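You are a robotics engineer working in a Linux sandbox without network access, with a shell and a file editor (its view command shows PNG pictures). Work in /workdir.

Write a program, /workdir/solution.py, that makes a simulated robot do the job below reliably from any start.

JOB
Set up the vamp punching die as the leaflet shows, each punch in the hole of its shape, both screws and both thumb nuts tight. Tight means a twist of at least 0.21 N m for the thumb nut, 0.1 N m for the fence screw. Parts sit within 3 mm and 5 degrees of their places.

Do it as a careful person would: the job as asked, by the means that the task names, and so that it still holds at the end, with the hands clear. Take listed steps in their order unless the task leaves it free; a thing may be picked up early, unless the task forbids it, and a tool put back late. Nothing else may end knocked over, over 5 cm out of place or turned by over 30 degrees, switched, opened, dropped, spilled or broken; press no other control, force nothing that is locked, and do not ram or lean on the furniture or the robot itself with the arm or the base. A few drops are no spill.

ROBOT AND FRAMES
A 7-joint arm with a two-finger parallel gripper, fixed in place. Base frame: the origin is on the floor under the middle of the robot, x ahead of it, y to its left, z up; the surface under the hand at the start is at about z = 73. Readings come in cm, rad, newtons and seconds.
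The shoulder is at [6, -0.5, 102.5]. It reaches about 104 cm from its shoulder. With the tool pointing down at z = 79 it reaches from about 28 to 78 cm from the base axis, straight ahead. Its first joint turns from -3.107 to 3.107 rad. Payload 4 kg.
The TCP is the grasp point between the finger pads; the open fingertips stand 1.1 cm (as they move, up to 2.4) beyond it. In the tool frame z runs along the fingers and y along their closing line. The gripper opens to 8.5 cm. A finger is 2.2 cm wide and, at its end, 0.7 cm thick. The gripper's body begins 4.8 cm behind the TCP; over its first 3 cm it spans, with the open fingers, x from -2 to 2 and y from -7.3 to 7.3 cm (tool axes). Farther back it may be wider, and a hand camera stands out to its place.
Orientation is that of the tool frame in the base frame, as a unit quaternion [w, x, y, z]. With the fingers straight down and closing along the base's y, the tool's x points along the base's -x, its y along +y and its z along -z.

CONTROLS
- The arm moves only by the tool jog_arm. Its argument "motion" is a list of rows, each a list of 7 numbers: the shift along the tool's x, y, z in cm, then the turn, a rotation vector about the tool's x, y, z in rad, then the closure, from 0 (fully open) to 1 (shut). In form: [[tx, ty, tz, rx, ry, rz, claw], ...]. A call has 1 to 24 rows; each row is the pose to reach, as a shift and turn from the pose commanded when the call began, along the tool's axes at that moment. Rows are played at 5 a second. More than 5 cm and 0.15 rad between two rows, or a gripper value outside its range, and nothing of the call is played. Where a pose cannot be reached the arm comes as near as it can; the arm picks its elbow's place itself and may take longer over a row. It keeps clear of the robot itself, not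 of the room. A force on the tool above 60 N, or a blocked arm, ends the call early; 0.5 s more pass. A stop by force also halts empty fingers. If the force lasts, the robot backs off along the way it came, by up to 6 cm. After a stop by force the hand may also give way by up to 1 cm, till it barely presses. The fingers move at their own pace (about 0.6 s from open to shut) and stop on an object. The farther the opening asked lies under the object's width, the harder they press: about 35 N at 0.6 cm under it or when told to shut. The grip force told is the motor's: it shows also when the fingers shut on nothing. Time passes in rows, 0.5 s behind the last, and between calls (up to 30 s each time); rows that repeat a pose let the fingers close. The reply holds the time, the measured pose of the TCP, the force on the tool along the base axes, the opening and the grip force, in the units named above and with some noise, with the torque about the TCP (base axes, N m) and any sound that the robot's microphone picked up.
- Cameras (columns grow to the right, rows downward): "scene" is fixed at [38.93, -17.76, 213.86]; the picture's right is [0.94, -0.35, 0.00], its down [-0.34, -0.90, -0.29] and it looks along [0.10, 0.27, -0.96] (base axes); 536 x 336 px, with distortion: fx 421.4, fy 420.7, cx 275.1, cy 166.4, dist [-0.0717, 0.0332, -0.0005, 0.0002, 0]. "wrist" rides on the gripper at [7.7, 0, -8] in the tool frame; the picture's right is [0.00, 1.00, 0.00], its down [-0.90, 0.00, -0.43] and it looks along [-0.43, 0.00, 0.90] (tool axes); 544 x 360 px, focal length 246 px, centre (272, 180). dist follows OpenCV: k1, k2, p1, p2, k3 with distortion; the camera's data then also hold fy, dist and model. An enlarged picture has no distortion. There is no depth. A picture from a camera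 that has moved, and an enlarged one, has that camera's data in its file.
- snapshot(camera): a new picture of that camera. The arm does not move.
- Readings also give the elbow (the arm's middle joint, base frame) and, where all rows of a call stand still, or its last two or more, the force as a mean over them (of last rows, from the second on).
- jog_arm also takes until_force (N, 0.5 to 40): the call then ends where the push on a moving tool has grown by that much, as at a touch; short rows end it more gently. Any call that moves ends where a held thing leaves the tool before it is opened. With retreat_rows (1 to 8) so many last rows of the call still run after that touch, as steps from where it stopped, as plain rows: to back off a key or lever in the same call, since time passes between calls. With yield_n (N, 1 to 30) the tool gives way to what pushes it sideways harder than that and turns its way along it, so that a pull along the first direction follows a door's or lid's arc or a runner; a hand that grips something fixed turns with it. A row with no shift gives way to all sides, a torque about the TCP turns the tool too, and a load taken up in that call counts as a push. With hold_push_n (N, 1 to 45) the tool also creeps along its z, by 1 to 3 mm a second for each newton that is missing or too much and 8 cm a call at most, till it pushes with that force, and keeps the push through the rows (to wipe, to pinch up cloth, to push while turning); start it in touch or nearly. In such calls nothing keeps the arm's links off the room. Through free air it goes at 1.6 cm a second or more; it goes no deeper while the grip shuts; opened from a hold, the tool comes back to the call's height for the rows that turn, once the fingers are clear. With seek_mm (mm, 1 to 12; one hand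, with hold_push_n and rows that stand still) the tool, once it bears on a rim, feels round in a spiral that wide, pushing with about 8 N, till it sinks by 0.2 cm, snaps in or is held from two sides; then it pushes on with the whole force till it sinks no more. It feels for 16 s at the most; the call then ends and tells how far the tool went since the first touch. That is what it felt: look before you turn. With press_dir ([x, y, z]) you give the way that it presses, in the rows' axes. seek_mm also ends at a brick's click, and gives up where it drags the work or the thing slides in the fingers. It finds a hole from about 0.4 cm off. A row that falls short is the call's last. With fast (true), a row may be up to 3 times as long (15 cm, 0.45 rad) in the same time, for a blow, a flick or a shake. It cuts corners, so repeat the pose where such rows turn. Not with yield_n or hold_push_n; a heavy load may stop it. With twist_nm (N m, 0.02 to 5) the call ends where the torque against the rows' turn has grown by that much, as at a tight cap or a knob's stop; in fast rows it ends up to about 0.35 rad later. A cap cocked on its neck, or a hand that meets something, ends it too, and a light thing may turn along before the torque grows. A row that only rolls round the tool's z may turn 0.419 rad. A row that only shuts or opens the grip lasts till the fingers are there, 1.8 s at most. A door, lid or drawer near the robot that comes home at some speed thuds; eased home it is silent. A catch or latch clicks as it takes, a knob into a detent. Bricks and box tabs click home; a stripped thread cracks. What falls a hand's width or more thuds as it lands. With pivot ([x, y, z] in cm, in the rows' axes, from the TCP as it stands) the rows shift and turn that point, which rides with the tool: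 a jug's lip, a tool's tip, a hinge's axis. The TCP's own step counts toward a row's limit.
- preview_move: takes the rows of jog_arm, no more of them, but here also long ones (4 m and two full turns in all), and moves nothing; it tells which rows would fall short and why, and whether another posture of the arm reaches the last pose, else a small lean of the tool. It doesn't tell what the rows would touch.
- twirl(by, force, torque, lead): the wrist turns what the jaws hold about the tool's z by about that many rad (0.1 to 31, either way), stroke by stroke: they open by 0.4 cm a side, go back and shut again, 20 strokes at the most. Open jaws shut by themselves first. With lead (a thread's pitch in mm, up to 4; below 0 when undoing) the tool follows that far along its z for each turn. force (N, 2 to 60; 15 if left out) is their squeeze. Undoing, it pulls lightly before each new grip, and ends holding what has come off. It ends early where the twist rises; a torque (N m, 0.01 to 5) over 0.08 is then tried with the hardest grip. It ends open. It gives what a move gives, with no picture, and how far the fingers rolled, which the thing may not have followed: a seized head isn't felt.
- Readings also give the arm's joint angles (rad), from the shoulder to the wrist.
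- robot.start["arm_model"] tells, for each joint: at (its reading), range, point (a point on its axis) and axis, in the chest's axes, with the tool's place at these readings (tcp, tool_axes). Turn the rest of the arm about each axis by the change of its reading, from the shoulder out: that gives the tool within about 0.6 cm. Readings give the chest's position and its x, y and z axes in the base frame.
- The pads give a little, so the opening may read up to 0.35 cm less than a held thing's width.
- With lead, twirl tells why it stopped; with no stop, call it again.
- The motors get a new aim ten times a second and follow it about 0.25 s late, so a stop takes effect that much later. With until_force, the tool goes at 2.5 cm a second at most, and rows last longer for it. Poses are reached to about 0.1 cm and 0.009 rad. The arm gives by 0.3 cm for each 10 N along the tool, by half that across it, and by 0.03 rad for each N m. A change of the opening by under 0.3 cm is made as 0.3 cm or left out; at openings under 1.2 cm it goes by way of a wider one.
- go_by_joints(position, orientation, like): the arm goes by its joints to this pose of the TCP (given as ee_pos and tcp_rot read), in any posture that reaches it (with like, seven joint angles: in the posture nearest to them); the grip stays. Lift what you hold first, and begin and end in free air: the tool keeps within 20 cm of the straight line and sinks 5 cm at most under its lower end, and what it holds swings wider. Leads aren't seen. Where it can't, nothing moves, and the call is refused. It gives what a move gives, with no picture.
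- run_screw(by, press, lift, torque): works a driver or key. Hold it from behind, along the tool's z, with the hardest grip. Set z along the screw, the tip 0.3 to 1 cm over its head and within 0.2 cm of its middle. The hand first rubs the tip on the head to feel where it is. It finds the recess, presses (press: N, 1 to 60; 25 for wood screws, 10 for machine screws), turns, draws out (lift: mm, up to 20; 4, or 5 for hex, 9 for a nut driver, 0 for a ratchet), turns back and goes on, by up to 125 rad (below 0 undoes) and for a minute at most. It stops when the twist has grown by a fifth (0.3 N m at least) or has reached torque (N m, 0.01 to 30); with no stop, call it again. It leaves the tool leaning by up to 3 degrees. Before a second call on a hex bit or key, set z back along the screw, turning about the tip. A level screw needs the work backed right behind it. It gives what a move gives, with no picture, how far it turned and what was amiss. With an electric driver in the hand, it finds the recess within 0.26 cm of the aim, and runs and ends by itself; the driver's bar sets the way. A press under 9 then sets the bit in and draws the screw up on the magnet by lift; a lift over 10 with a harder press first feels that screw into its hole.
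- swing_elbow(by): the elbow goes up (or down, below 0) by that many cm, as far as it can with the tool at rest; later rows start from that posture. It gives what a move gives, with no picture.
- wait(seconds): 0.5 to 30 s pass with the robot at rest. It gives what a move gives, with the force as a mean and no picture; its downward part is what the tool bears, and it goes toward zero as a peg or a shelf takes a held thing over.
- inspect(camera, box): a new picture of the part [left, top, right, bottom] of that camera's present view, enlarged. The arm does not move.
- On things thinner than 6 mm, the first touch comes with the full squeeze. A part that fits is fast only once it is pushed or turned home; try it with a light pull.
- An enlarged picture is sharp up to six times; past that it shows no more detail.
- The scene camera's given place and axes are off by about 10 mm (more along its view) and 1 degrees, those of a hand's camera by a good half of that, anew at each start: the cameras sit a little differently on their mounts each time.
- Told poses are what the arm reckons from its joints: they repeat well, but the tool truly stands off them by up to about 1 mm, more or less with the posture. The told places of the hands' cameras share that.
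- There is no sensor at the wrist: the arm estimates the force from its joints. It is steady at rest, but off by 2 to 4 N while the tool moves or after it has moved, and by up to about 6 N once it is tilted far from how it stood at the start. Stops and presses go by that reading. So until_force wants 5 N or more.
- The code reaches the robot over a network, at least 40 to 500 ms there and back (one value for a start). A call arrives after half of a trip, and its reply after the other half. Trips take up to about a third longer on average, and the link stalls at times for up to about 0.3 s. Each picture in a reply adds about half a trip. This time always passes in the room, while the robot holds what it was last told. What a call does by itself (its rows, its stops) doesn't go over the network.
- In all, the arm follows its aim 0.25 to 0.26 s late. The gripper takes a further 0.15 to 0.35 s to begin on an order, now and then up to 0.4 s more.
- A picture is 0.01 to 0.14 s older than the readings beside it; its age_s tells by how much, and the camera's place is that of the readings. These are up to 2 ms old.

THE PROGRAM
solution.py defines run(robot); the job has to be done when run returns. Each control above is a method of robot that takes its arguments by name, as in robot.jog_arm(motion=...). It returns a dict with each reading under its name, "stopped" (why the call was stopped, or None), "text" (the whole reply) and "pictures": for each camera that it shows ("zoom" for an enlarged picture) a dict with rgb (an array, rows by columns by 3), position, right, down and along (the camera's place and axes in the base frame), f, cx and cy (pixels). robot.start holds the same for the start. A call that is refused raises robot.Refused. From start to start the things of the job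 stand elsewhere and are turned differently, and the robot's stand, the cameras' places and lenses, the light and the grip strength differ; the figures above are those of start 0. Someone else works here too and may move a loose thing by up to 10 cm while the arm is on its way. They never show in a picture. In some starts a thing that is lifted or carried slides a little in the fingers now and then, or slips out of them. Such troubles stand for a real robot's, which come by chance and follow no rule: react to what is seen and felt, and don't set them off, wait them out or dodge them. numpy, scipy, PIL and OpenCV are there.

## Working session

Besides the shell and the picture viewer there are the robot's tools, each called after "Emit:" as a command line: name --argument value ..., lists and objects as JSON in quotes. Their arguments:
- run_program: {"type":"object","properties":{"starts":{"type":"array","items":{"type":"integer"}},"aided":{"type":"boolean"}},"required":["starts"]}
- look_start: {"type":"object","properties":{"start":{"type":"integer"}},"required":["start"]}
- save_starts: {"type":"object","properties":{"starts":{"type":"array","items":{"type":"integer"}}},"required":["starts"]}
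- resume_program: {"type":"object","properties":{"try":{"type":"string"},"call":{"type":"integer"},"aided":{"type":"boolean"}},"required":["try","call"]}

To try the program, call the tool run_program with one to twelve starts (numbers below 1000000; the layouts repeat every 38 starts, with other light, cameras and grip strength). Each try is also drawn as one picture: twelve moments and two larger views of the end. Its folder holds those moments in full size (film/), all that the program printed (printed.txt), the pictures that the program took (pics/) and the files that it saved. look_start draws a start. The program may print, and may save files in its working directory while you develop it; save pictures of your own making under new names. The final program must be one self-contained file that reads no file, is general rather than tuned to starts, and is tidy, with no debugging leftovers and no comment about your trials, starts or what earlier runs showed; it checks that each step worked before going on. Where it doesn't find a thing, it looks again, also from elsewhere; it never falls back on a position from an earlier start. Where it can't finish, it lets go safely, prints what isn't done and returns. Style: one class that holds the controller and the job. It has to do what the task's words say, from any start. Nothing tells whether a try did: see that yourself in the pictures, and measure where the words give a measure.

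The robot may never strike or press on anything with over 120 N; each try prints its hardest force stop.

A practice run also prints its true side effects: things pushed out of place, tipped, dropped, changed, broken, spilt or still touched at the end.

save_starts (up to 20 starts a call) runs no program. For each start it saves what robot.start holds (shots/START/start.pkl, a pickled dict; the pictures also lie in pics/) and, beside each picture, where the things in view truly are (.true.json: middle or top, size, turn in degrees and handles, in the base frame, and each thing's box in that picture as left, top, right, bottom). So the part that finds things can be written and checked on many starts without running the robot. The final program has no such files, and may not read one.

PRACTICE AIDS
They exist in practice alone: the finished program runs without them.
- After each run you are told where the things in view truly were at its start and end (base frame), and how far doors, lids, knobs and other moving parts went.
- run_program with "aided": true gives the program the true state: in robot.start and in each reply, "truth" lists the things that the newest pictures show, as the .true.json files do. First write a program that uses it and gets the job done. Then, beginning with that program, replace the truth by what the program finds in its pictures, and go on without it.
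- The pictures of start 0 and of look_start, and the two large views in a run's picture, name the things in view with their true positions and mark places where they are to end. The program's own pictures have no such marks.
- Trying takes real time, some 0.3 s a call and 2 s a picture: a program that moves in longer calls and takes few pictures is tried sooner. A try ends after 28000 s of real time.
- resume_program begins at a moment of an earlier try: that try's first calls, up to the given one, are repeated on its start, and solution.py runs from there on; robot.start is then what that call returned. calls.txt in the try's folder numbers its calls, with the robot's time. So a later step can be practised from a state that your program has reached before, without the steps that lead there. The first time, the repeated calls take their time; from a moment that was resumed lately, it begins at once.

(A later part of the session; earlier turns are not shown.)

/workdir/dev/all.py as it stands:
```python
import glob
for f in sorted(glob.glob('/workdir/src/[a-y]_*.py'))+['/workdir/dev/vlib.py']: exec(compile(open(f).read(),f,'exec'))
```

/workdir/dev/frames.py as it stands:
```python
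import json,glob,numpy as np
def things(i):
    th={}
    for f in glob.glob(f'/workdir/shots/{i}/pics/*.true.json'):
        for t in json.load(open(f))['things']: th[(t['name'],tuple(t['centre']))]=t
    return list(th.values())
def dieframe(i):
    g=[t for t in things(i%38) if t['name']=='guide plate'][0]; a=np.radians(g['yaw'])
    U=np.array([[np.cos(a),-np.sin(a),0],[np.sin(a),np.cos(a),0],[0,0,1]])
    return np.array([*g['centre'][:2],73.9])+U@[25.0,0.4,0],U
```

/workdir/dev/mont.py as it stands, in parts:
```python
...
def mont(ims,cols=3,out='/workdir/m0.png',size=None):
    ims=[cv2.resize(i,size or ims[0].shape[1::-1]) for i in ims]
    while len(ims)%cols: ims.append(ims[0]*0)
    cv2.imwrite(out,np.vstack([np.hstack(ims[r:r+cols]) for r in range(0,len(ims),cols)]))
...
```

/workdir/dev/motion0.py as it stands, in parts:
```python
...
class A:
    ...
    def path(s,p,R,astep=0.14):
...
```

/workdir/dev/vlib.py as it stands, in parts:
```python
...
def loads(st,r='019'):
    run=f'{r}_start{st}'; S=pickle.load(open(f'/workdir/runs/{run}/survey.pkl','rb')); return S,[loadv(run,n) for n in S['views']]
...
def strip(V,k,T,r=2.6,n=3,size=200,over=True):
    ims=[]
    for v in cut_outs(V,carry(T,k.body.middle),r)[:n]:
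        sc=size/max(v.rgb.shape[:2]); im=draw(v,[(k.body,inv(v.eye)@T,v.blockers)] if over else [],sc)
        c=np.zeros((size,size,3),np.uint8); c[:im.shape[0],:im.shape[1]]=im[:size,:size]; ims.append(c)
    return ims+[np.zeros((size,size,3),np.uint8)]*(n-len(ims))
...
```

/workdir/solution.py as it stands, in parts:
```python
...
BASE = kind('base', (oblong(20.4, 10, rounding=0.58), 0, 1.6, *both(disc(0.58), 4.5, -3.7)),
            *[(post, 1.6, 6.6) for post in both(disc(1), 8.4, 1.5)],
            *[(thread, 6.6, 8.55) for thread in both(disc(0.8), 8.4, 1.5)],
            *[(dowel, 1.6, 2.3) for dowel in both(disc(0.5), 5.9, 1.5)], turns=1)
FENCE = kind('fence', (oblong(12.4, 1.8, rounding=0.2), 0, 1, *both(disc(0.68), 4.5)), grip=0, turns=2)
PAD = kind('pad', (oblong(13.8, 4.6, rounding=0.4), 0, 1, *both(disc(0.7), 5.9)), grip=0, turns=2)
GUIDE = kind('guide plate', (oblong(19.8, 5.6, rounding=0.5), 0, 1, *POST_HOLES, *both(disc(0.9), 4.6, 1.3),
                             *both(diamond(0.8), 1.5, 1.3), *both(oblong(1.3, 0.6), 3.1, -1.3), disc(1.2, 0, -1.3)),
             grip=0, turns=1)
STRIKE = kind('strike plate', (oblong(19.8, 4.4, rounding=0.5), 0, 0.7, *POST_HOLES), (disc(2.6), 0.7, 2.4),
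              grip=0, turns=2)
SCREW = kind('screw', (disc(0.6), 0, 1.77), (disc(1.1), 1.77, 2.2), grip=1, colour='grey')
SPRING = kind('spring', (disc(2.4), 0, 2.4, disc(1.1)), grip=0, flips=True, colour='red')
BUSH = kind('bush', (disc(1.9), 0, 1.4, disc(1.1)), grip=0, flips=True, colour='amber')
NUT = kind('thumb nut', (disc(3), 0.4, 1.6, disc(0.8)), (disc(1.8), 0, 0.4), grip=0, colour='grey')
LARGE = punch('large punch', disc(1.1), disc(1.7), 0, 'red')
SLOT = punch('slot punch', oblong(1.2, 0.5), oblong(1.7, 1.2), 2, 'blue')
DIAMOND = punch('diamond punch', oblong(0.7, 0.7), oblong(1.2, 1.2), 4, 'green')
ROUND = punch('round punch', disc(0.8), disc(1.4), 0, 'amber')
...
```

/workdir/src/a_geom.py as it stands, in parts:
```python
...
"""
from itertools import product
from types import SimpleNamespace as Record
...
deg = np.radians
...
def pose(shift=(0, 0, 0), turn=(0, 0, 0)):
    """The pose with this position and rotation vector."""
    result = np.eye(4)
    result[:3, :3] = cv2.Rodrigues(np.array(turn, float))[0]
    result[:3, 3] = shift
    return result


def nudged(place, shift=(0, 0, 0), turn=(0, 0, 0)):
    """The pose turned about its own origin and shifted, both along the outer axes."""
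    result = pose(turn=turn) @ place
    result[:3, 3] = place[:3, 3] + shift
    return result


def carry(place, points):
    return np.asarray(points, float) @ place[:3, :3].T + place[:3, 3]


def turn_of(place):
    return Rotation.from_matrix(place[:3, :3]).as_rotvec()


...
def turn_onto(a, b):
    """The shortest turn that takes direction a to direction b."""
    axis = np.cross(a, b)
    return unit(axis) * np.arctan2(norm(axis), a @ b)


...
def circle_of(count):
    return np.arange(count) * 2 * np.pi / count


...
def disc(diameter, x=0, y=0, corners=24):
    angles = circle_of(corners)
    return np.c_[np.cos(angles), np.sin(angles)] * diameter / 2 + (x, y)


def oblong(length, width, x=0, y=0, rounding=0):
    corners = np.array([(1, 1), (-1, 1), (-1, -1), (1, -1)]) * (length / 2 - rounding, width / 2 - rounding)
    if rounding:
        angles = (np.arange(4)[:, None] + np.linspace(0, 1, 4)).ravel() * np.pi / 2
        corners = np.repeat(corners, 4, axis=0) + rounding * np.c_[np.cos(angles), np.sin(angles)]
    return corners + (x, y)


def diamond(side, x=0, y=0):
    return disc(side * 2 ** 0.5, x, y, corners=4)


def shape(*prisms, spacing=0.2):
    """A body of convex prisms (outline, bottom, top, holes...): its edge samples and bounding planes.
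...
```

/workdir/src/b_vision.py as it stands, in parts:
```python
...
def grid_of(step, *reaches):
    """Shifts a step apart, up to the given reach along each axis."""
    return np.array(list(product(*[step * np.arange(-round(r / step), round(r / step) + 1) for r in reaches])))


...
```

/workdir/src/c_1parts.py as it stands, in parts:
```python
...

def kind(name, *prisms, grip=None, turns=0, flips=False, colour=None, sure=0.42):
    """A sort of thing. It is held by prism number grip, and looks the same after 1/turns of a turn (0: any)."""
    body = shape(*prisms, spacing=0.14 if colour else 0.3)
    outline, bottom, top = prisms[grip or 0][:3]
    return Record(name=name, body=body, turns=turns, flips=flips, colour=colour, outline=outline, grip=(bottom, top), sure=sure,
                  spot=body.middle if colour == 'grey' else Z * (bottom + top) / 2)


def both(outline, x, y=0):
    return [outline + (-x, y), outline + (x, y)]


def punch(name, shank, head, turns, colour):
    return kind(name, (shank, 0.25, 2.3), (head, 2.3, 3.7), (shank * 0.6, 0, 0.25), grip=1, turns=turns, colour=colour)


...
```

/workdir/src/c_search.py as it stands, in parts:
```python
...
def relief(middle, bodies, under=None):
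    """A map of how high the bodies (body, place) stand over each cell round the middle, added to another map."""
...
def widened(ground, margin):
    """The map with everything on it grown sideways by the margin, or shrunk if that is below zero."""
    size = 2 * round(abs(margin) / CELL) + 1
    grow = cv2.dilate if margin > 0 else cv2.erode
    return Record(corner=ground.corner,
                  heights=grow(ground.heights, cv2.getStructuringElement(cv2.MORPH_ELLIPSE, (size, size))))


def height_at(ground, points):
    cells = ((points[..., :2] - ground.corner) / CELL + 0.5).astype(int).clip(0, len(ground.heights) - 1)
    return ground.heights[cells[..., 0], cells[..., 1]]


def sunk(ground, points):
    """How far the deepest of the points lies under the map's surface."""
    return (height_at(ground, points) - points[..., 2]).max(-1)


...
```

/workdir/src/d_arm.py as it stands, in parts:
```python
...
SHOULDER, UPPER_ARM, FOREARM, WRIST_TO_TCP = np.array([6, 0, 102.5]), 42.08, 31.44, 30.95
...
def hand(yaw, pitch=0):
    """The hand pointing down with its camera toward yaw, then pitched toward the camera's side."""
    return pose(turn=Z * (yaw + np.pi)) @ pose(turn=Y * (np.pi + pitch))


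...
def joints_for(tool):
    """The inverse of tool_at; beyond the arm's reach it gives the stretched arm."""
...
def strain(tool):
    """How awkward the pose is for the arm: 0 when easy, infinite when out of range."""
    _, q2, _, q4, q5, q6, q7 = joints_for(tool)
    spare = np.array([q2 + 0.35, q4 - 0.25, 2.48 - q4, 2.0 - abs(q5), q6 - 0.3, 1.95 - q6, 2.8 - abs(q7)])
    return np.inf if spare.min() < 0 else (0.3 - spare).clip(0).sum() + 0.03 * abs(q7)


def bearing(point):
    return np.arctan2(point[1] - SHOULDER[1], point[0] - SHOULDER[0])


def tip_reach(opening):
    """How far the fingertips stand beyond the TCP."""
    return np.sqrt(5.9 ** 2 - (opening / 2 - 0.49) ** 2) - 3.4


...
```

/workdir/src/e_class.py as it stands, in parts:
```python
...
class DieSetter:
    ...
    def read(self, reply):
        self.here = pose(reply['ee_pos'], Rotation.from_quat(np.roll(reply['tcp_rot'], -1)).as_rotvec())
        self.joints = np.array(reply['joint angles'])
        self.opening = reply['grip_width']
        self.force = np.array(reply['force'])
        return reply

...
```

```bash
cd /workdir && python3 -c "
import sys; sys.path.insert(0,'dev')
from frames import *
for t in things(10): print({k:v for k,v in t.items() if k not in ('box',)})
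" | cut -c1-220 | head -30
cat > dev/t_cmp.py <<'E'
exec(open('/workdir/dev/all.py').read())
KINDS={k.name:k for k in (BASE,FENCE,PAD,GUIDE,STRIKE,SCREW,SPRING,BUSH,NUT,LARGE,SLOT,DIAMOND,ROUND,RACK,BLOCK,DRIVER)}
for st in eval(sys.argv[1]):
    S,V=loads(st); T=pickle.load(open(f'runs/019_start{st}/things.pkl','rb')); tr=things(st); back=inv(S['frame'])
    out=[]
    for t in tr:
        if 'screw' in t['name'] and 'fence' in t['name']: out.append(np.round(carry(back,t['centre']),1))
    print(st,'true screws',out,'found',[np.round(carry(back@p,SCREW.body.middle),1) for n,p in T if n=='screw'])
E
python3 dev/t_cmp.py STARTS
```

```text
{'name': 'nylon pad', 'centre': [39.6, 64.3, 74.4], 'size': [13.8, 4.6, 1.0], 'yaw': -45.0, 'tilt': 0, 'foot_top_z': [73.9, 74.9]}
{'name': 'brass fence', 'centre': [51.1, 59.2, 74.4], 'size': [12.4, 1.8, 1.0], 'yaw': -46.0, 'tilt': 0, 'foot_top_z': [73.9, 74.9]}
{'name': 'guide plate', 'centre': [31.1, 60.1, 74.4], 'size': [19.8, 5.6, 1.0], 'yaw': -45.0, 'tilt': 0, 'foot_top_z': [73.9, 74.9]}
{'name': 'strike plate', 'centre': [24.8, 53.7, 75.1], 'size': [19.8, 4.4, 2.4], 'yaw': -45.0, 'tilt': 0, 'foot_top_z': [73.9, 76.3]}
{'name': 'round punch', 'centre': [60.1, 14.7, 75.7], 'size': [1.4, 1.4, 3.7], 'yaw': -99.0, 'tilt': 0, 'foot_top_z': [73.9, 77.6]}
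{'name': 'round punch', 'centre': [46.3, 28.8, 75.7], 'size': [1.4, 1.4, 3.7], 'yaw': 149.0, 'tilt': 0, 'foot_top_z': [73.9, 77.6]}
{'name': 'diamond punch', 'centre': [68.3, 17.9, 75.7], 'size': [1.2, 1.2, 3.7], 'yaw': 125.0, 'tilt': 0, 'foot_top_z': [73.9, 77.6]}
{'name': 'diamond punch', 'centre': [83.3, 25.7, 75.7], 'size': [1.2, 1.2, 3.7], 'yaw': 160.0, 'tilt': 0, 'foot_top_z': [73.9, 77.6]}
{'name': 'slot punch', 'centre': [49.2, 55.1, 74.5], 'size': [1.7, 1.2, 3.7], 'yaw': 3.0, 'tilt': 90, 'foot_top_z': [73.9, 75.1]}
{'name': 'slot punch', 'centre': [75.9, 16.2, 74.5], 'size': [1.7, 1.2, 3.7], 'yaw': 79.0, 'tilt': 90, 'foot_top_z': [73.9, 75.1]}
{'name': 'large punch', 'centre': [79.1, 30.2, 75.7], 'size': [1.7, 1.7, 3.7], 'yaw': 128.0, 'tilt': 0, 'foot_top_z': [73.9, 77.6]}
{'name': 'rubber spring', 'centre': [51.4, 29.5, 75.1], 'size': [2.4, 2.4, 2.4], 'yaw': -117.0, 'tilt': 0, 'foot_top_z': [73.9, 76.3]}
{'name': 'bronze bush', 'centre': [59.4, 20.5, 74.6], 'size': [1.9, 1.9, 1.4], 'yaw': -175.0, 'tilt': 0, 'foot_top_z': [73.9, 75.3]}
{'name': 'rubber spring', 'centre': [32.3, 35.9, 75.1], 'size': [2.4, 2.4, 2.4], 'yaw': -20.0, 'tilt': 0, 'foot_top_z': [73.9, 76.3]}
{'name': 'bronze bush', 'centre': [66.5, 12.1, 74.6], 'size': [1.9, 1.9, 1.4], 'yaw': -134.0, 'tilt': 0, 'foot_top_z': [73.9, 75.3]}
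{'name': 'thumb nut', 'centre': [63.2, 43.0, 74.7], 'size': [3.0, 3.0, 1.6], 'yaw': 146.0, 'tilt': 0, 'foot_top_z': [73.9, 75.5]}
0 true screws [] found [array([-10.1, -16.2,   0.4]), array([ -8.9, -11.3,   0.4])]
2 true screws [] found [array([  3.8, -13.2,   0.4]), array([ -2.2, -10.2,   0.6])]
4 true screws [] found [array([12.3,  3. ,  0.4]), array([-13.1,  -1.8,   0.4])]
9 true screws [] found [array([32.3, 16.3,  1.7]), array([15.9, 16. ,  1.9])]
10 true screws [] found [array([ 9.7, 19.5, -0.2]), array([10. , 17.5, -0.2])]
11 true screws [] found [array([-9.3, -7.3,  0.4]), array([14.3,  5.8,  0.3])]
13 true screws [array([ 14. , -15.7,   0.4])] found [array([ 13.9, -15.7,   0.4]), array([-13.4,  -2.9,   0.4])]
14 true screws [] found [array([16.1, 15.9,  1.9]), array([ -8. , -15.6,   0.4])]
16 true screws [] found [array([  5.7, -15.3,   0.4]), array([-14.8,  18.5,  -0.2])]
19 true screws [] found [array([11.9, 18.9, -0.2]), array([14.3, 19. , -0.2])]
```

```bash
cd /workdir && ls runs/019_start10 | grep -v '^v0' ; ls runs/019_start10/pics | head -5; cat > /tmp/t.py <<'E'
exec(open('/workdir/dev/all.py').read())
ims=[]
for st in (9,10,19):
    S,V=loads(st); T=pickle.load(open(f'runs/019_start{st}/things.pkl','rb'))
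    row=[]
    for n,p in T:
        if n=='screw': row+=strip(V,SCREW,p,r=3.5,n=3,size=200)
    ims+=row
mont(ims,6,'/workdir/m0.png')
E
python3 /tmp/t.py
```

```text
calls.log
calls.txt
film
film.png
log.txt
pics
plates.pkl
printed.txt
solution.py
survey.pkl
things.pkl
000_scene.json
000_scene.png
000_wrist.json
000_wrist.png
005_zoom.json
```

View /workdir/m0.png

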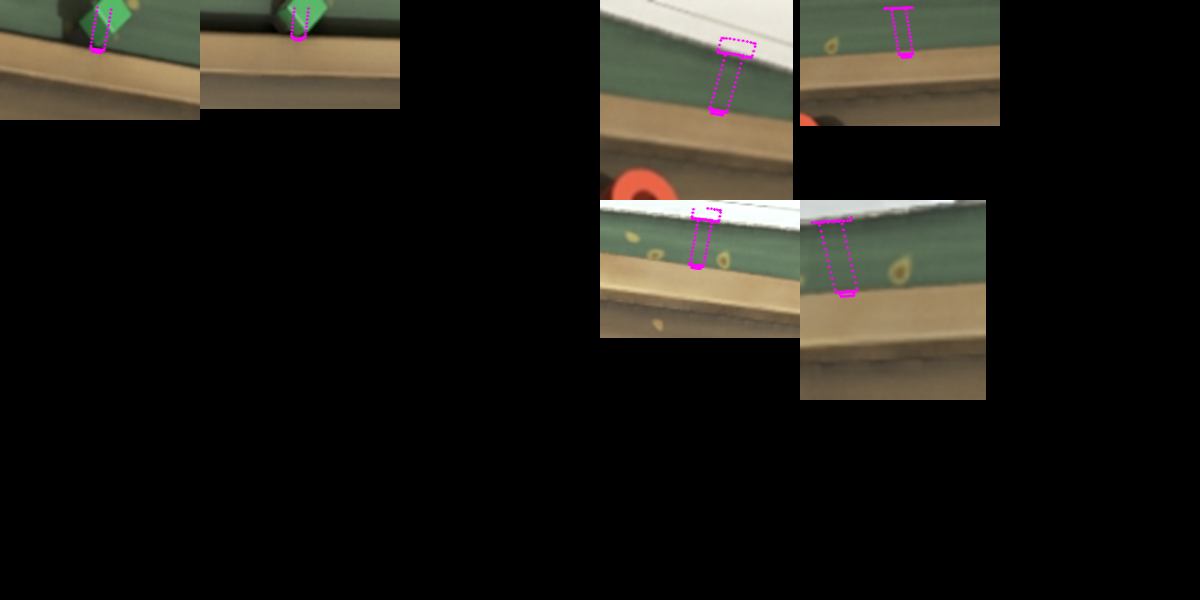

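```bash
cd /workdir && ls runs; ls *.png; ls runs/001_start0/pics runs/002_start0/pics 2>/dev/null | grep png | head -30
```

```text
002_start1
003_start0
004_start0
005_start0
006_start0
007_start0
008_start0
009_start0
010_start0
011_start16
012_start0
013_start0
014_start0
015_start0
016_start11
016_start13
016_start16
016_start19
016_start2
016_start9
019_start0
019_start10
019_start11
019_start13
019_start14
019_start16
019_start19
019_start2
019_start4
019_start9
m0.png
m1.png
```

```bash
cd /workdir && ls runs/002_start1/pics | grep png; ls runs/003_start0/pics | grep png | head; ls runs/004_start0/pics | grep png | head -20; ls shots/0/pics
```

```text
000_scene.png
000_wrist.png
000_scene.png
000_wrist.png
001_zoom.png
003_wrist.png
000_scene.png
000_wrist.png
002_wrist.png
003_zoom.png
004_zoom.png
005_zoom.png
006_zoom.png
007_zoom.png
008_zoom.png
009_zoom.png
010_zoom.png
011_zoom.png
000_scene.json
000_scene.png
000_scene.true.json
000_wrist.json
000_wrist.png
000_wrist.true.json
```

```bash
cd /workdir && cat > /tmp/t.py <<'E'
exec(open('/workdir/dev/all.py').read())
ims=[cv2.imread(f) for f in ['runs/003_start0/pics/001_zoom.png','runs/003_start0/pics/003_wrist.png','runs/004_start0/pics/002_wrist.png','runs/004_start0/pics/003_zoom.png']]
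mont(ims,2,'/workdir/m0.png',(544,360))
E
python3 /tmp/t.py
```

```text
(no output)
```

View /workdir/m0.png

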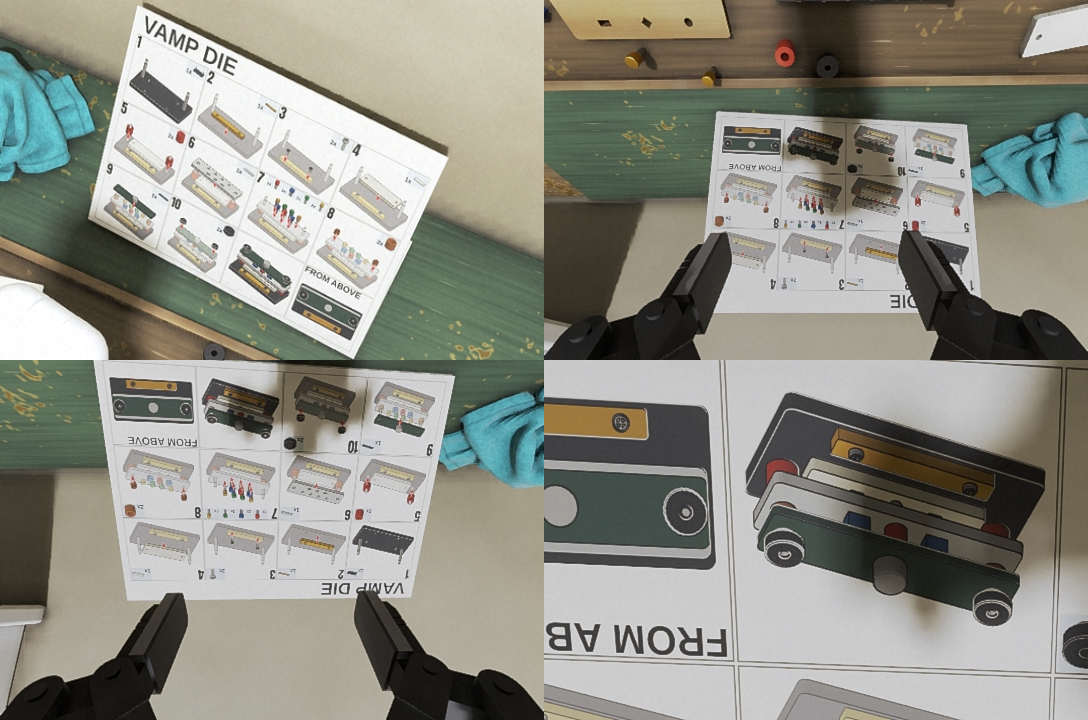

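```bash
cd /workdir
cat > /tmp/t.py <<'E'
exec(open('/workdir/dev/all.py').read())
ims=[cv2.imread(f'shots/{i}/pics/000_scene.png') for i in (1,3,5,7,12,17)]
mont(ims,3,'/workdir/m0.png')
E
python3 /tmp/t.py; cat dev/mont.py; grep -n twirl runs/015_start0/calls.txt | cut -c1-400; cat runs/019_start0/calls.log | sed -n 1,4p | cut -c1-700
```

```text
import sys,pickle,cv2,numpy as np
def mont(ims,cols=3,out='/workdir/m0.png',size=None):
    ims=[cv2.resize(i,size or ims[0].shape[1::-1]) for i in ims]
    while len(ims)%cols: ims.append(ims[0]*0)
    cv2.imwrite(out,np.vstack([np.hstack(ims[r:r+cols]) for r in range(0,len(ims),cols)]))
if __name__=='__main__':
    L=pickle.load(open(sys.argv[1],'rb'))
    idx=eval(sys.argv[2]); ims=[]
    for i in idx:
        im=np.ascontiguousarray(L[i]['rgb'][:,:,::-1]); cv2.putText(im,str(i),(5,20),0,0.7,(255,0,255),2); ims.append(im)
    mont(ims,3,sys.argv[3] if len(sys.argv)>3 else '/workdir/m0.png')
52:52 159.5 s twirl
55:55 230.2 s twirl
58:58 269.3 s twirl
1 go_by_joints 0 {'position': [48.58001174906589, 20.07613621761915, 110.13137685774291], 'like': [0.4403078346386963, 0.2242138431634031, 0.0, 1.446035756914528, -0.00043814305707659085, 1.2619039809104697, 0.002096939907594534], 'orientation': [-0.022929290191905056, 0.9702994649326062, 0.2181576235624163, 0.10198258324043649]} time_s: 8.0 | ee_pos: [48.57, 20.11, 110.13] | tcp_rot: [-0.023, 0.97, 0.22, 0.1] | force: [0.6, -0.5, 0.8] | moment: [0.09, 0.02, 0.02] | grip_width: 8.51 | finger_force: 0.0 | joint angles: [0.431, 0.227, -0.005, 1.44, -0.003, 1.267, 0.009] | elbow: [14.78, 3.51, 143.5] | chest position: [0.01, 0.01, 102.48] | chest axes: [[1.0, 0.0, 0.0], [0.0, 1.0, 0.0], [0.0, 0
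2 jog_arm 6 {} time_s: 9.8 | ee_pos: [48.55, 20.06, 110.14] | tcp_rot: [-0.021, 0.971, 0.216, 0.104] | force: [0.3, 0.1, 0.2] | mean force: [0.2, 0.03, 0.13] | moment: [0.28, -0.12, -0.17] | grip_width: 8.51 | finger_force: 0.1 | joint angles: [0.436, 0.222, -0.005, 1.449, 0.007, 1.258, -0.005] | elbow: [14.6, 3.38, 143.5] | joints allow a turn about the tool's z of: [3.142, -3.142] | chest position: [0.01, 0.01, 102.48] | chest axes: [[1.0, 0.0, 0.0], [0.0, 1.0, 0.0], [0.0, 0.0, 1.0]]
3 jog_arm 1 {} time_s: 10.9 | ee_pos: [48.55, 20.06, 110.14] | tcp_rot: [-0.021, 0.971, 0.216, 0.104] | force: [0.3, 0.0, 0.1] | mean force: [0.25, 0.05, 0.1] | moment: [0.29, -0.12, -0.16] | grip_width: 7.0 | finger_force: 0.1 | joint angles: [0.436, 0.222, -0.005, 1.449, 0.007, 1.258, -0.005] | elbow: [14.6, 3.38, 143.5] | joints allow a turn about the tool's z of: [3.142, -3.142] | chest position: [0.01, 0.01, 102.48] | chest axes: [[1.0, 0.0, 0.0], [0.0, 1.0, 0.0], [0.0, 0.0, 1.0]]
5 jog_arm 1 {} time_s: 12.4 | ee_pos: [48.55, 20.06, 110.14] | tcp_rot: [-0.021, 0.971, 0.216, 0.104] | force: [0.3, 0.1, 0.1] | mean force: [0.26, 0.09, 0.08] | moment: [0.28, -0.12, -0.16] | grip_width: 1.21 | finger_force: 0.1 | joint angles: [0.436, 0.222, -0.005, 1.449, 0.007, 1.258, -0.005] | elbow: [14.6, 3.38, 143.5] | joints allow a turn about the tool's z of: [3.142, -3.142] | chest position: [0.01, 0.01, 102.48] | chest axes: [[1.0, 0.0, 0.0], [0.0, 1.0, 0.0], [0.0, 0.0, 1.0]]
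```

View /workdir/m0.png

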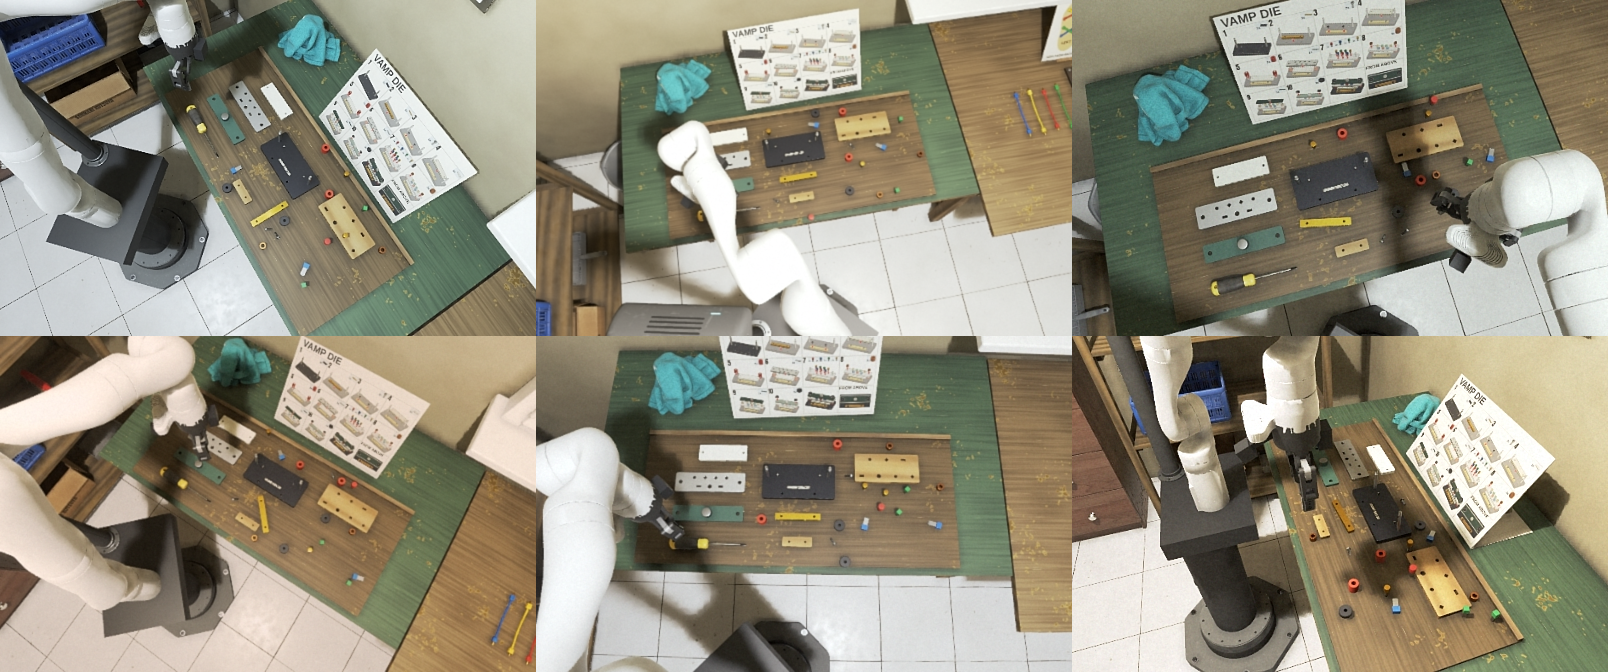

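```bash
cd /workdir && python3 - <<'E'
import re
p='src/c_1parts.py'; s=open(p).read()
s=s.replace('''def kind(name, *prisms, grip=None, turns=0, flips=False, colour=None, sure=0.42):
    """A sort of thing. It is held by prism number grip, and looks the same after 1/turns of a turn (0: any)."""
    body = shape(*prisms, spacing=0.14 if colour else 0.3)
    outline, bottom, top = prisms[grip or 0][:3]
    return Record(name=name, body=body, turns=turns, flips=flips, colour=colour, outline=outline, grip=(bottom, top), sure=sure,
                  spot=body.middle if colour == 'grey' else Z * (bottom + top) / 2)
''','''def kind(name, *prisms, count=1, turns=0, flips=False, colour=None, drop=0.0, lead=0, torque=0):
    """A sort of thing, held by its first prism. It looks the same after 1/turns of a turn (0: any turn).

    It is let go by drop over its seat; one with a thread (lead, mm) is then tightened to the torque (N m).
    """
    body = shape(*prisms, spacing=0.14 if colour else 0.3)
    outline, bottom, top = prisms[0][:3]
    return Record(name=name, body=body, bulk=body, count=count, turns=turns, flips=flips, colour=colour, drop=drop,
                  lead=lead, torque=torque, outline=outline, grip=(bottom, top),
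                  spot=body.middle if colour == 'grey' else Z * (bottom + top) / 2)
''')
i=s.index('def punch(')
s=s[:i]+'''def punch(name, shank, head, count, turns, colour):
    return kind(name, (head, 2.3, 3.7), (shank, 0.25, 2.3), (shank * 0.6, 0, 0.25),
                count=count, turns=turns, colour=colour, drop=0.6)


POST_HOLES = both(disc(1.1), 8.4)
BASE = kind('base', (oblong(20.4, 10, rounding=0.58), 0, 1.6, *both(disc(0.58), 4.5, -3.7)),
            *[(post, 1.6, 6.6) for post in both(disc(1), 8.4, 1.5)],
            *[(thread, 6.6, 8.55) for thread in both(disc(0.8), 8.4, 1.5)],
            *[(dowel, 1.6, 2.3) for dowel in both(disc(0.5), 5.9, 1.5)], turns=1)
FENCE = kind('fence', (oblong(12.4, 1.8, rounding=0.2), 0, 1, *both(disc(0.68), 4.5)), turns=2)
PAD = kind('pad', (oblong(13.8, 4.6, rounding=0.4), 0, 1, *both(disc(0.7), 5.9)), turns=2)
GUIDE = kind('guide plate', (oblong(19.8, 5.6, rounding=0.5), 0, 1, *POST_HOLES, *both(disc(0.9), 4.6, 1.3),
                             *both(diamond(0.8), 1.5, 1.3), *both(oblong(1.3, 0.6), 3.1, -1.3), disc(1.2, 0, -1.3)),
             turns=1)
STRIKE = kind('strike plate', (oblong(19.8, 4.4, rounding=0.5), 0, 0.7, *POST_HOLES), (disc(2.6), 0.7, 2.4), turns=2)
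SCREW = kind('screw', (disc(1.1), 1.77, 2.17), (disc(0.56), 0.1, 1.77), (disc(0.35), 0, 0.1),
             count=2, colour='grey', drop=0.75, lead=1, torque=0.16)
SPRING = kind('spring', (disc(2.4), 0, 2.4, disc(1.1)), count=2, flips=True, colour='red', drop=0.1)
BUSH = kind('bush', (disc(1.9), 0, 1.4, disc(1.1)), count=2, flips=True, colour='bronze', drop=0.1)
NUT = kind('thumb nut', (disc(3), 0.5, 1.6, disc(0.8)), (disc(1.8), 0, 0.5),
           count=2, colour='black', drop=1.15, lead=1.25, torque=0.33)
LARGE = punch('large punch', disc(1.1), disc(1.7), 1, 0, 'red')
SLOT = punch('slot punch', oblong(1.2, 0.5), oblong(1.7, 1.2), 2, 2, 'blue')
DIAMOND = punch('diamond punch', oblong(0.7, 0.7), oblong(1.2, 1.2), 2, 4, 'green')
ROUND = punch('round punch', disc(0.8), disc(1.4), 2, 0, 'gold')
RACK = kind('rack', (oblong(18.4, 8.4, rounding=0.4), 0, 1.2, disc(0.9, -4.8, 2.5), diamond(0.8, 0, 2.5),
                     oblong(1.3, 0.6, 4.8, 2.5), oblong(1.3, 0.6, -7.2, -2.5), disc(1.2, -2.4, -2.5),
                     disc(0.9, 2.4, -2.5), diamond(0.8, 7.2, -2.5)), turns=1)
BLOCK = kind('screw block', (oblong(8, 2.65, rounding=0.3), 0, 1.2, *both(disc(0.6), 2.2)), turns=2)
DRIVER = kind('screwdriver', (oblong(11.5, 3.2, -5, rounding=1.2), 0.6, 1.2), (oblong(10, 0.6, 5.75), 0.6, 1.2), turns=1)
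DRIVER.bulk = shape((oblong(12, 3.6, -5), 0, 3.3), (oblong(10.5, 1, 5.75), 0, 2), spacing=99)
BOARD = shape((oblong(88.8, 38.8, 0, -4), -0.9, 0), (oblong(88.8, 1.5, 0, 14.65), 0, 1.2), spacing=1)
FLOOR = shape((oblong(130, 9, 0, -29.7), -1, -0.9), spacing=99)
LEAFLET = shape(*[(oblong(52, 20, 1.5, 27 + 1.5 * step), 0, 5 + 4 * step) for step in range(7)], spacing=99)
FLAT_SORTS = GUIDE, RACK, STRIKE, PAD, FENCE, BLOCK, DRIVER
SMALL_SORTS = SPRING, LARGE, SLOT, DIAMOND, ROUND, BUSH, NUT, SCREW


def pair(sort, x, y, z, angle=0):
    return [(sort, pose((side * x, y, z), Z * angle)) for side in (-1, 1)]


LEAFLET_STEPS = [
    (FENCE, pose((0, -3.7, 1.6))), *pair(SCREW, 4.5, -3.7, 0.86), (PAD, pose((0, 1.5, 1.6))),
    *pair(SPRING, 8.4, 1.5, 1.6), (GUIDE, pose((0, 1.5, 4))), *pair(DIAMOND, 1.5, 2.8, 2.7, np.pi / 4),
    *pair(SLOT, 3.1, 0.2, 2.7), (LARGE, pose((0, 0.2, 2.7))), *pair(ROUND, 4.6, 2.8, 2.7),
    *pair(BUSH, 8.4, 1.5, 5), (STRIKE, pose((0, 1.5, 6.4))), *pair(NUT, 8.4, 1.5, 7.1)]
'''
open(p,'w').write(s)
E
cat > src/d_plan.py <<'E'


# ---------------------------------------------------------------- choosing grips

GAP = 0.35


def box_skin(x, y, z, step):
    points = np.array(list(product(*[np.linspace(*span, int(np.ptp(span) / step + 1.99)) for span in (x, y, z)])))
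    return points[((points == points.min(0)) | (points == points.max(0))).any(1)]


@lru_cache
def hand_points(width):
    """Points of the fingers, and of the rest of the hand, while it closes on this width; in the tool's frame."""
    tip, inner, outer = tip_reach(width), width / 2, width / 2 + GAP
    finger = np.r_[box_skin((-1.1, 1.1), (inner, outer + 0.7), (tip - 0.55, tip), 0.55),
                   box_skin((-1.1, 1.1), (inner, outer + 1.3), (tip - 3.5, tip - 0.55), 0.6)]
    rest = np.r_[box_skin((-1.4, 1.4), (outer + 0.5, outer + 3.4), (tip - 5, tip - 3.5), 1.1),
                 box_skin((-2, 2), (outer + 1, min(outer + 4.3, 7.3)), (tip - 6.5, tip - 5), 1.4),
                 box_skin((-2, 2), (0, 7.3), (-8, -4.8), 1.5), box_skin((6.5, 9.7), (0, 1.4), (-11.4, -8.3), 1.6),
                 box_skin((4, 7.4), (0, 4.8), (-16.5, -13.5), 1.7), box_skin((-5.5, -3.1), (0, 2), (-12, -8), 2),
                 [(x, y, z) for x, y in disc(9.2, corners=12)[:7] for z in np.arange(-9.5, -36, -2.5)]]
    return [np.r_[half, half * (1, -1, 1)] for half in (finger, rest)]


def holds(sort):
    """Ways to pinch a part: a frame with y along the closing line, the width, the length of touch along z, a cost."""
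    bottom, top = sort.grip
    sides = [pose(Z * (bottom + top) / 2, Z * angle) for angle in circle_of(4)[:4 // (sort.turns or 4)]]
    result = [(side, np.ptp(sort.outline @ side[:2, 1]), top - bottom, 0) for side in sides]
    if sort.colour:
        result.append((pose(sort.body.middle, X * np.pi / 2), sort.body.top, 0.5, 1))
    return [hold for hold in result if hold[1] < 7]


def grips(sort):
    """The hand's attitudes in a part's frame, each with the offsets that put the pads on the part and their costs."""
    result = []
    offsets = grid_of(0.125, 1.25, 0, 1.25)
    for (frame, width, length, cost), tilt in product(holds(sort), circle_of(48) if sort.colour else deg([0, 15, -15])):
        turn = pose(turn=Y * (np.pi + tilt))
        touch = np.outer(np.linspace(-0.45, 0.45, 10) * length, turn[2, :3]) + offsets[:, None] - 0.75 * Z
        inside = np.minimum(1.1 - abs(touch[..., 0]), -touch[..., 2])
        firm = (inside / 0.35).clip(0, 1).mean(1) * length / min(length, 1.2)
        costs = cost + 2 * (1 - firm).clip(0) + 0.25 * abs(offsets[:, 0]) + 0.1 * abs(offsets[:, 2] + 0.4)
        result.append(Record(pose=frame @ turn @ pose(-Z * (tip_reach(width) - 0.75)), width=width,
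                             offsets=-offsets[firm > 0.4], costs=costs[firm > 0.4],
                             axial=(offsets[firm > 0.4, 0] == 0) & (tilt == 0) & (cost == 0)))
    return result


def alike(sort, place):
    """The poses in which the part is just where it is at this place."""
    level = 0 if sort.turns else np.arctan2(place[2, 1], place[2, 0]) * (abs(place[2, 2]) < 0.9999)
    spins = [place @ pose(turn=Z * (level + angle)) for angle in circle_of(sort.turns or 16)]
    return spins + [spin @ pose(Z * sort.body.top, Y * np.pi) for spin in spins if sort.flips]


def likeness(sort, place, wanted):
    """How far (cm, rad) the part at this place is from the wanted one."""
    gap = norm(carry(place, sort.body.middle) - carry(wanted, sort.body.middle))
    angle = min(norm(turn_of(inv(wanted) @ same)) if sort.turns else np.arccos(min(1, same[:3, 2] @ wanted[:3, 2]))
                for same in alike(sort, place))
    return gap, angle


def surroundings(ground):
    """The map of heights with the margins that the fingers need and like, and those for the hand."""
    return Record(ground=ground, tight=widened(ground, 0.1), roomy=widened(ground, 0.4), wide=widened(ground, 0.7),
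                  near=widened(widened(ground, 1.3), 1.3))


def hand_costs(tool, width, offsets, room, slack):
    """What it costs to bring the hand down to each of the offsets from this pose; infinite where it can't."""
    tilt, roll = np.arccos(np.clip(-tool[2, 2], -1, 1)), abs(tool[2, 1])
    if tilt > deg(68) or roll > 0.4:
        return np.inf
    middle = tool @ pose(offsets.mean(0))
    cost = strain(middle) + 0.5 * strain(nudged(middle, Z * 8)) + 0.5 * tilt ** 2 + 6 * roll ** 2
    if cost == np.inf:
        return cost
    shifts = (offsets @ tool[:3, :3].T)[:, None]

    def depth(layer, points):
        points = carry(tool, points)
        points = points[height_at(room.near, points + shifts.mean(0)) > points[:, 2] + shifts[..., 2].min() - 1]
        return sunk(layer, points + shifts) if len(points) else np.full(len(shifts), -1)

    fingertips, rest = hand_points(width)
    blocked = (depth(room.tight, fingertips) > slack - 0.07) | (depth(room.wide, rest) > slack - 0.4)
    return np.where(blocked, np.inf, cost + 2 * (depth(room.roomy, fingertips) + 0.22).clip(0, 0.5))


def reckon(sort, options, place, room, slack=0.0):
    """For every offset of every grip, the cost of having the part at this place and its best pose for that."""
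    poses = alike(sort, place)
    costs = np.array([np.concatenate([hand_costs(same @ grip.pose, grip.width, grip.offsets, room, slack) + grip.costs
                                      for grip in options]) for same in poses])
    return costs.min(0), np.array(poses)[costs.argmin(0)]


def single(options, number):
    """The grip with only the offset that has this number among all."""
    for grip in options:
        if number < len(grip.offsets):
            return Record(pose=grip.pose @ pose(grip.offsets[number]), width=grip.width, offsets=np.zeros((1, 3)), costs=np.zeros(1))
        number -= len(grip.offsets)


def free_spot(ground, level):
    """The place on the bare board that has most room round it and is easy to reach."""
    bare = (abs(ground.heights[::5, ::5] - level) < 0.05).astype(np.uint8)
    room = cv2.distanceTransform(bare, cv2.DIST_L2, 5) * 5 * CELL
    points = np.indices(room.shape).transpose(1, 2, 0) * 5 * CELL + ground.corner
    merit = room.clip(0, 8) - 0.15 * abs(norm(points - SHOULDER[:2], axis=2) - 52)
    return np.r_[points.reshape(-1, 2)[merit.argmax()], level]


def resting_places(sort, ground, level):
    """Poses in which a part can be put down on a free spot, the handiest first."""
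    spot = free_spot(ground, level)
    lying = [(heading, -90) for heading in (0, 45, -45, 90, -90, 180)] * bool(sort.colour)
    upright = [(heading, 0) for heading in (0, 90, 45, -45)[:4 if sort.turns else 1]] * (sort is not SCREW)
    places = []
    for heading, tilt in upright + lying if sort.body.top < 3 else lying + upright:
        place = pose(spot, Z * (bearing(spot) + deg(heading))) @ pose(turn=Y * deg(tilt)) @ pose(-sort.body.middle)
        points = carry(place, sort.body.points)
        if height_at(ground, points).max() < level + 0.05:
            places.append(nudged(place, Z * (level - points[:, 2].min())))
    return places
E
sed -i 's/^from itertools import product/from functools import lru_cache\nfrom itertools import product/' src/a_geom.py
cat > dev/t_plan.py <<'E'
exec(open('/workdir/dev/all.py').read())
KINDS={k.name:k for k in FLAT_SORTS+SMALL_SORTS+(BASE,)}
def desc(T): return 'tilt%.0f roll%.0f q7 %.1f'%(np.degrees(np.arccos(np.clip(-T[2,2],-1,1))),np.degrees(np.arcsin(T[2,1])),joints_for(T)[6])
for st in eval(sys.argv[1]):
    S,V=loads(st); F=S['frame']; th=[Record(sort=KINDS[n],place=p,seated=False) for n,p in pickle.load(open(f'runs/019_start{st}/things.pkl','rb'))]
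    fixed=relief(F[:3,3],[(BOARD,F),(LEAFLET,F)])
    for t in th:
        if t.sort.colour and abs(t.place[2,2])>0.98:
            t.place=nudged(t.place,turn=turn_onto(t.place[:3,2]*np.sign(t.place[2,2]),Z))
            if abs(carry(t.place,t.sort.body.points)[:,2].min()-F[2,3])<.2: t.place[2,3]-=carry(t.place,t.sort.body.points)[:,2].min()-F[2,3]
    for sort,seat in LEAFLET_STEPS:
        t0=time.process_time()
        t=[t for t in th if t.sort is sort and not t.seated][0]
        room=surroundings(relief(None,[(o.sort.bulk,o.place) for o in th if o is not t],fixed))
        G=grips(sort); goal=nudged(F@seat,Z*sort.drop)
        a,pa=reckon(sort,G,t.place,room); b,pb=reckon(sort,G,goal,room)
        if sort is NUT: b[~np.concatenate([g.axial for g in G])]=np.inf
        i=(a+b).argmin(); g=single(G,i); D=inv(F)@t.place
        s='%d %-8s at %s t%.0f r%.0f: '%(st,sort.name[:8],np.round(D[:3,3],1),np.degrees(np.arccos(np.clip(D[2,2],-1,1))),norm(t.place[:2,3]-SHOULDER[:2]))
        if np.isfinite(a[i]+b[i]): s+='%.1f+%.1f w%.1f %s -> %s'%(a[i],b[i],g.width,desc(pa[i]@g.pose),desc(pb[i]@g.pose))
        else:
            s+='no direct (%.1f %.1f)'%(a.min(),b.min())
            for P in resting_places(sort,room.ground,F[2,3]):
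                c,pc=reckon(sort,G,P,room); i=(a+c).argmin(); j=(c+b).argmin()
                if np.isfinite((a+c)[i]+(c+b)[j]): s+=' via %.1f,%.1f w%.1f %s | %s'%((a+c)[i],(c+b)[j],single(G,i).width,desc(pa[i]@single(G,i).pose),desc(pc[j]@single(G,j).pose)); break
        if len(sys.argv)>2 or not (a+b).min()<2.5: print(s,'%.1fs'%(time.process_time()-t0))
        t.place=F@seat; t.seated=True
E
export OPENBLAS_NUM_THREADS=1; python3 dev/t_plan.py 0, v
```

```text
0 fence    at [ 11.2 -11.   -0. ] t0 r52: 0.9+0.9 w1.8 tilt0 roll-0 q7 -1.2 -> tilt0 roll-0 q7 -1.3 0.1s
0 screw    at [-11.1 -16.4   0.2] t82 r40: no direct (0.6 0.0) 6.9s
0 screw    at [ -9.1 -12.3   0.3] t83 r44: no direct (0.2 0.0) 6.7s
0 pad      at [-27.7   7.9  -0. ] t0 r65: 0.9+1.7 w4.6 tilt0 roll-0 q7 -1.6 -> tilt0 roll-0 q7 -1.3 0.1s
0 spring   at [20.5 -3.4  0. ] t0 r63: 0.1+0.1 w2.4 tilt8 roll-0 q7 -0.1 -> tilt8 roll-0 q7 -1.3 3.9s
0 spring   at [ 9.4 10.5 -0. ] t0 r71: 0.1+0.1 w2.4 tilt7 roll-0 q7 -0.1 -> tilt7 roll-0 q7 -1.3 3.6s
0 guide pl at [-25.   -0.5  -0. ] t0 r56: 0.9+0.7 w5.6 tilt0 roll-0 q7 -1.7 -> tilt0 roll-0 q7 -1.3 0.1s
0 diamond  at [ 11.7 -18.9   0. ] t0 r46: 0.0+0.0 w1.2 tilt0 roll0 q7 0.7 -> tilt0 roll-0 q7 -0.6 0.3s
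0 diamond  at [41.3  2.1  0. ] t0 r81: 0.3+0.3 w1.2 tilt22 roll0 q7 -0.8 -> tilt22 roll-0 q7 -2.3 0.4s
0 slot pun at [ -4.2 -15.2   0.6] t90 r42: no direct (0.3 0.0) via 3.0,0.2 w1.7 tilt23 roll1 q7 0.7 | tilt0 roll0 q7 -1.6 1.6s
0 slot pun at [39.5  7.5  0.6] t90 r84: no direct (1.5 0.1) via 4.3,0.2 w1.7 tilt30 roll0 q7 2.7 | tilt0 roll0 q7 -1.6 1.3s
0 large pu at [ 25.6 -15.7   0. ] t0 r57: 0.6+1.1 w1.7 tilt8 roll0 q7 0.0 -> tilt7 roll0 q7 1.3 1.3s
0 round pu at [19.5 12.9 -0. ] t0 r77: 0.1+0.1 w1.4 tilt15 roll-0 q7 0.1 -> tilt15 roll0 q7 1.3 1.4s
0 round pu at [27.7 10.4  0. ] t0 r79: 0.2+0.1 w1.4 tilt15 roll0 q7 0.2 -> tilt15 roll-0 q7 -0.7 1.0s
0 bush     at [ 28.6 -10.9   0. ] t0 r63: 0.4+0.2 w1.9 tilt0 roll-0 q7 -0.0 -> tilt0 roll-0 q7 0.1 3.1s
0 bush     at [ 12.3 -25.5  -0. ] t91 r41: 1.9+2.0 w1.9 tilt21 roll0 q7 2.4 -> tilt68 roll-0 q7 -0.7 4.0s
0 strike p at [-24.9  -9.5   0.3] t0 r47: 0.4+1.0 w4.4 tilt0 roll0 q7 1.4 -> tilt0 roll-0 q7 -1.3 0.1s
0 thumb nu at [ 4.  12.3 -0. ] t0 r71: no direct (0.5 0.0) via 1.0,0.2 w3.0 tilt15 roll-0 q7 0.4 | tilt0 roll0 q7 -0.0 1.8s
0 thumb nu at [ 23.1 -10.7   0. ] t0 r59: 0.1+0.0 w3.0 tilt0 roll0 q7 -0.1 -> tilt0 roll-0 q7 -0.0 1.1s
```

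```bash
cd /workdir && ls runs/014_start0 | head -20; grep -h "joint angles" runs/014_start0/*.txt runs/014_start0/*.log 2>/dev/null | sed 's/.*ee_pos: \(\[[^]]*\]\).*joint angles: \(\[[^]]*\]\).*/\1 \2/' | sed -n 28,46p; cat > /tmp/t.py <<'E'
exec(open('/workdir/dev/all.py').read())
import pickle
print([ (j['range']) for j in pickle.load(open('shots/0/start.pkl','rb'))['arm_model']['joints']] if 'joints' in pickle.load(open('shots/0/start.pkl','rb'))['arm_model'] else pickle.load(open('shots/0/start.pkl','rb'))['arm_model'])
for pitch in (25,40,55,-25,-40,-55):
  print('pitch',pitch)
  for r in (35,45,55,65,75):
    print(r,' '.join('%4.1f'%strain(nudged(hand(deg(h),deg(pitch)),(6+r,0,75.5))) for h in range(0,181,15)))
E
python3 /tmp/t.py
```

```text
calls.txt
film
film.png
log.pkl
pics
printed.txt
solution.py
{'at': [-0.0171, 0.29374, -0.61156, 1.55038, 0.17104, 1.35141, 2.5302], 'range': [[-3.05433, 3.05433], [-2.19911, 2.19911], [-3.05433, 3.05433], [0.03491, 2.53073], [-3.05433, 3.05433], [-2.04204, 2.04204], [-3.05433, 3.05433]], 'point': [[6.0, 0.0, -12.84], [5.99, -0.54, 0.0], [12.07, -1.28, 20.14], [17.82, -0.86, 40.38], [34.13, 11.36, 35.95], [42.59, 17.31, 33.65], [42.58, 17.32, 16.9]], 'axis': [[0.0, 0.0, 1.0], [0.0171, 0.9999, 0.0], [-0.2895, 0.0049, -0.9572], [-0.5355, 0.828, 0.1663], [-0.7991, -0.5605, 0.2175], [-0.5743, 0.8187, 0.0001], [-0.0001, -0.0001, 1.0]], 'slides': [False, False, False, False, False, False, False], 'tcp': [42.58, 17.33, 2.7], 'tool_axes': [[-1.0, -0.0004, -0.0001], [-0.0004, 1.0, 0.0001], [0.0001, 0.0001, -1.0]]}
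pitch 25
35  inf  inf  inf  inf  inf  0.4  0.2  0.2  0.3  inf  inf  inf  inf
45  inf  inf  0.8  0.3  0.2  0.1  0.1  0.1  0.1  0.3  inf  inf  inf
55  inf  inf  inf  0.2  0.1  0.1  0.1  0.1  0.1  0.2  0.4  inf  inf
65  inf  inf  0.2  0.0  0.0  0.1  0.1  0.1  0.3  inf  inf  inf  inf
75  0.1  0.1  0.0  0.0  0.0  0.3  inf  inf  inf  inf  inf  inf  inf
pitch 40
35  inf  inf  inf  inf  inf  inf  inf  inf  inf  inf  inf  inf  inf
45  inf  inf  inf  inf  0.4  0.2  0.2  0.2  0.2  0.3  inf  inf  inf
55  inf  inf  inf  0.2  0.1  0.1  0.1  0.1  0.1  0.3  inf  inf  inf
65  inf  inf  0.3  0.1  0.1  0.1  0.1  0.4  inf  inf  inf  inf  inf
75  inf  inf  0.2  0.1  0.1  0.3  inf  inf  inf  inf  inf  inf  inf
pitch 55
35  inf  inf  inf  0.6  inf  inf  inf  inf  inf  inf  inf  inf  inf
45  inf  inf  inf  inf  inf  inf  0.3  0.3  0.3  0.5  inf  inf  inf
55  inf  inf  inf  inf  0.3  0.1  0.1  0.1  0.5  inf  inf  inf  inf
65  inf  inf  inf  0.2  0.1  0.1  0.1  inf  inf  inf  inf  inf  inf
75  inf  inf  0.3  0.1  0.1  inf  inf  inf  inf  inf  inf  inf  inf
pitch -25
35  0.0  0.0  0.0  0.0  0.0  0.0  0.0  0.2  0.3  0.7  inf  inf  inf
45  0.0  0.0  0.0  0.0  0.0  0.0  0.0  0.0  0.1  0.2  0.6  inf  inf
55  0.0  0.0  0.0  0.0  0.0  0.0  0.0  0.0  0.0  0.2  inf  inf  inf
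65  inf  inf  inf  inf  0.2  0.0  0.0  0.0  0.0  0.1  0.2  inf  inf
75  inf  inf  inf  inf  inf  inf  inf  0.3  0.1  0.1  0.1  0.3  inf
pitch -40
35  0.0  0.0  0.0  0.0  0.0  0.0  0.0  0.0  0.2  inf  inf  inf  inf
45  0.0  0.0  0.0  0.0  0.0  0.0  0.0  0.0  0.0  0.2  inf  inf  inf
55  inf  inf  inf  0.2  0.0  0.0  0.0  0.0  0.0  0.0  inf  inf  inf
65  inf  inf  inf  inf  inf  0.4  0.0  0.0  0.0  0.0  0.2  inf  inf
75  inf  inf  inf  inf  inf  inf  inf  0.3  0.0  0.0  0.2  inf  inf
pitch -55
35  0.0  0.0  0.0  0.0  0.0  0.0  0.0  0.0  0.1  0.4  inf  inf  inf
45  inf  inf  0.3  0.1  0.0  0.0  0.0  0.0  0.0  0.2  inf  inf  inf
55  inf  inf  inf  inf  0.4  0.0  0.0  0.0  0.0  0.1  inf  inf  inf
65  inf  inf  inf  inf  inf  inf  0.0  0.0  0.0  0.0  inf  inf  inf
75  inf  inf  inf  inf  inf  inf  inf  inf  0.0  0.0  0.2  inf  inf
```

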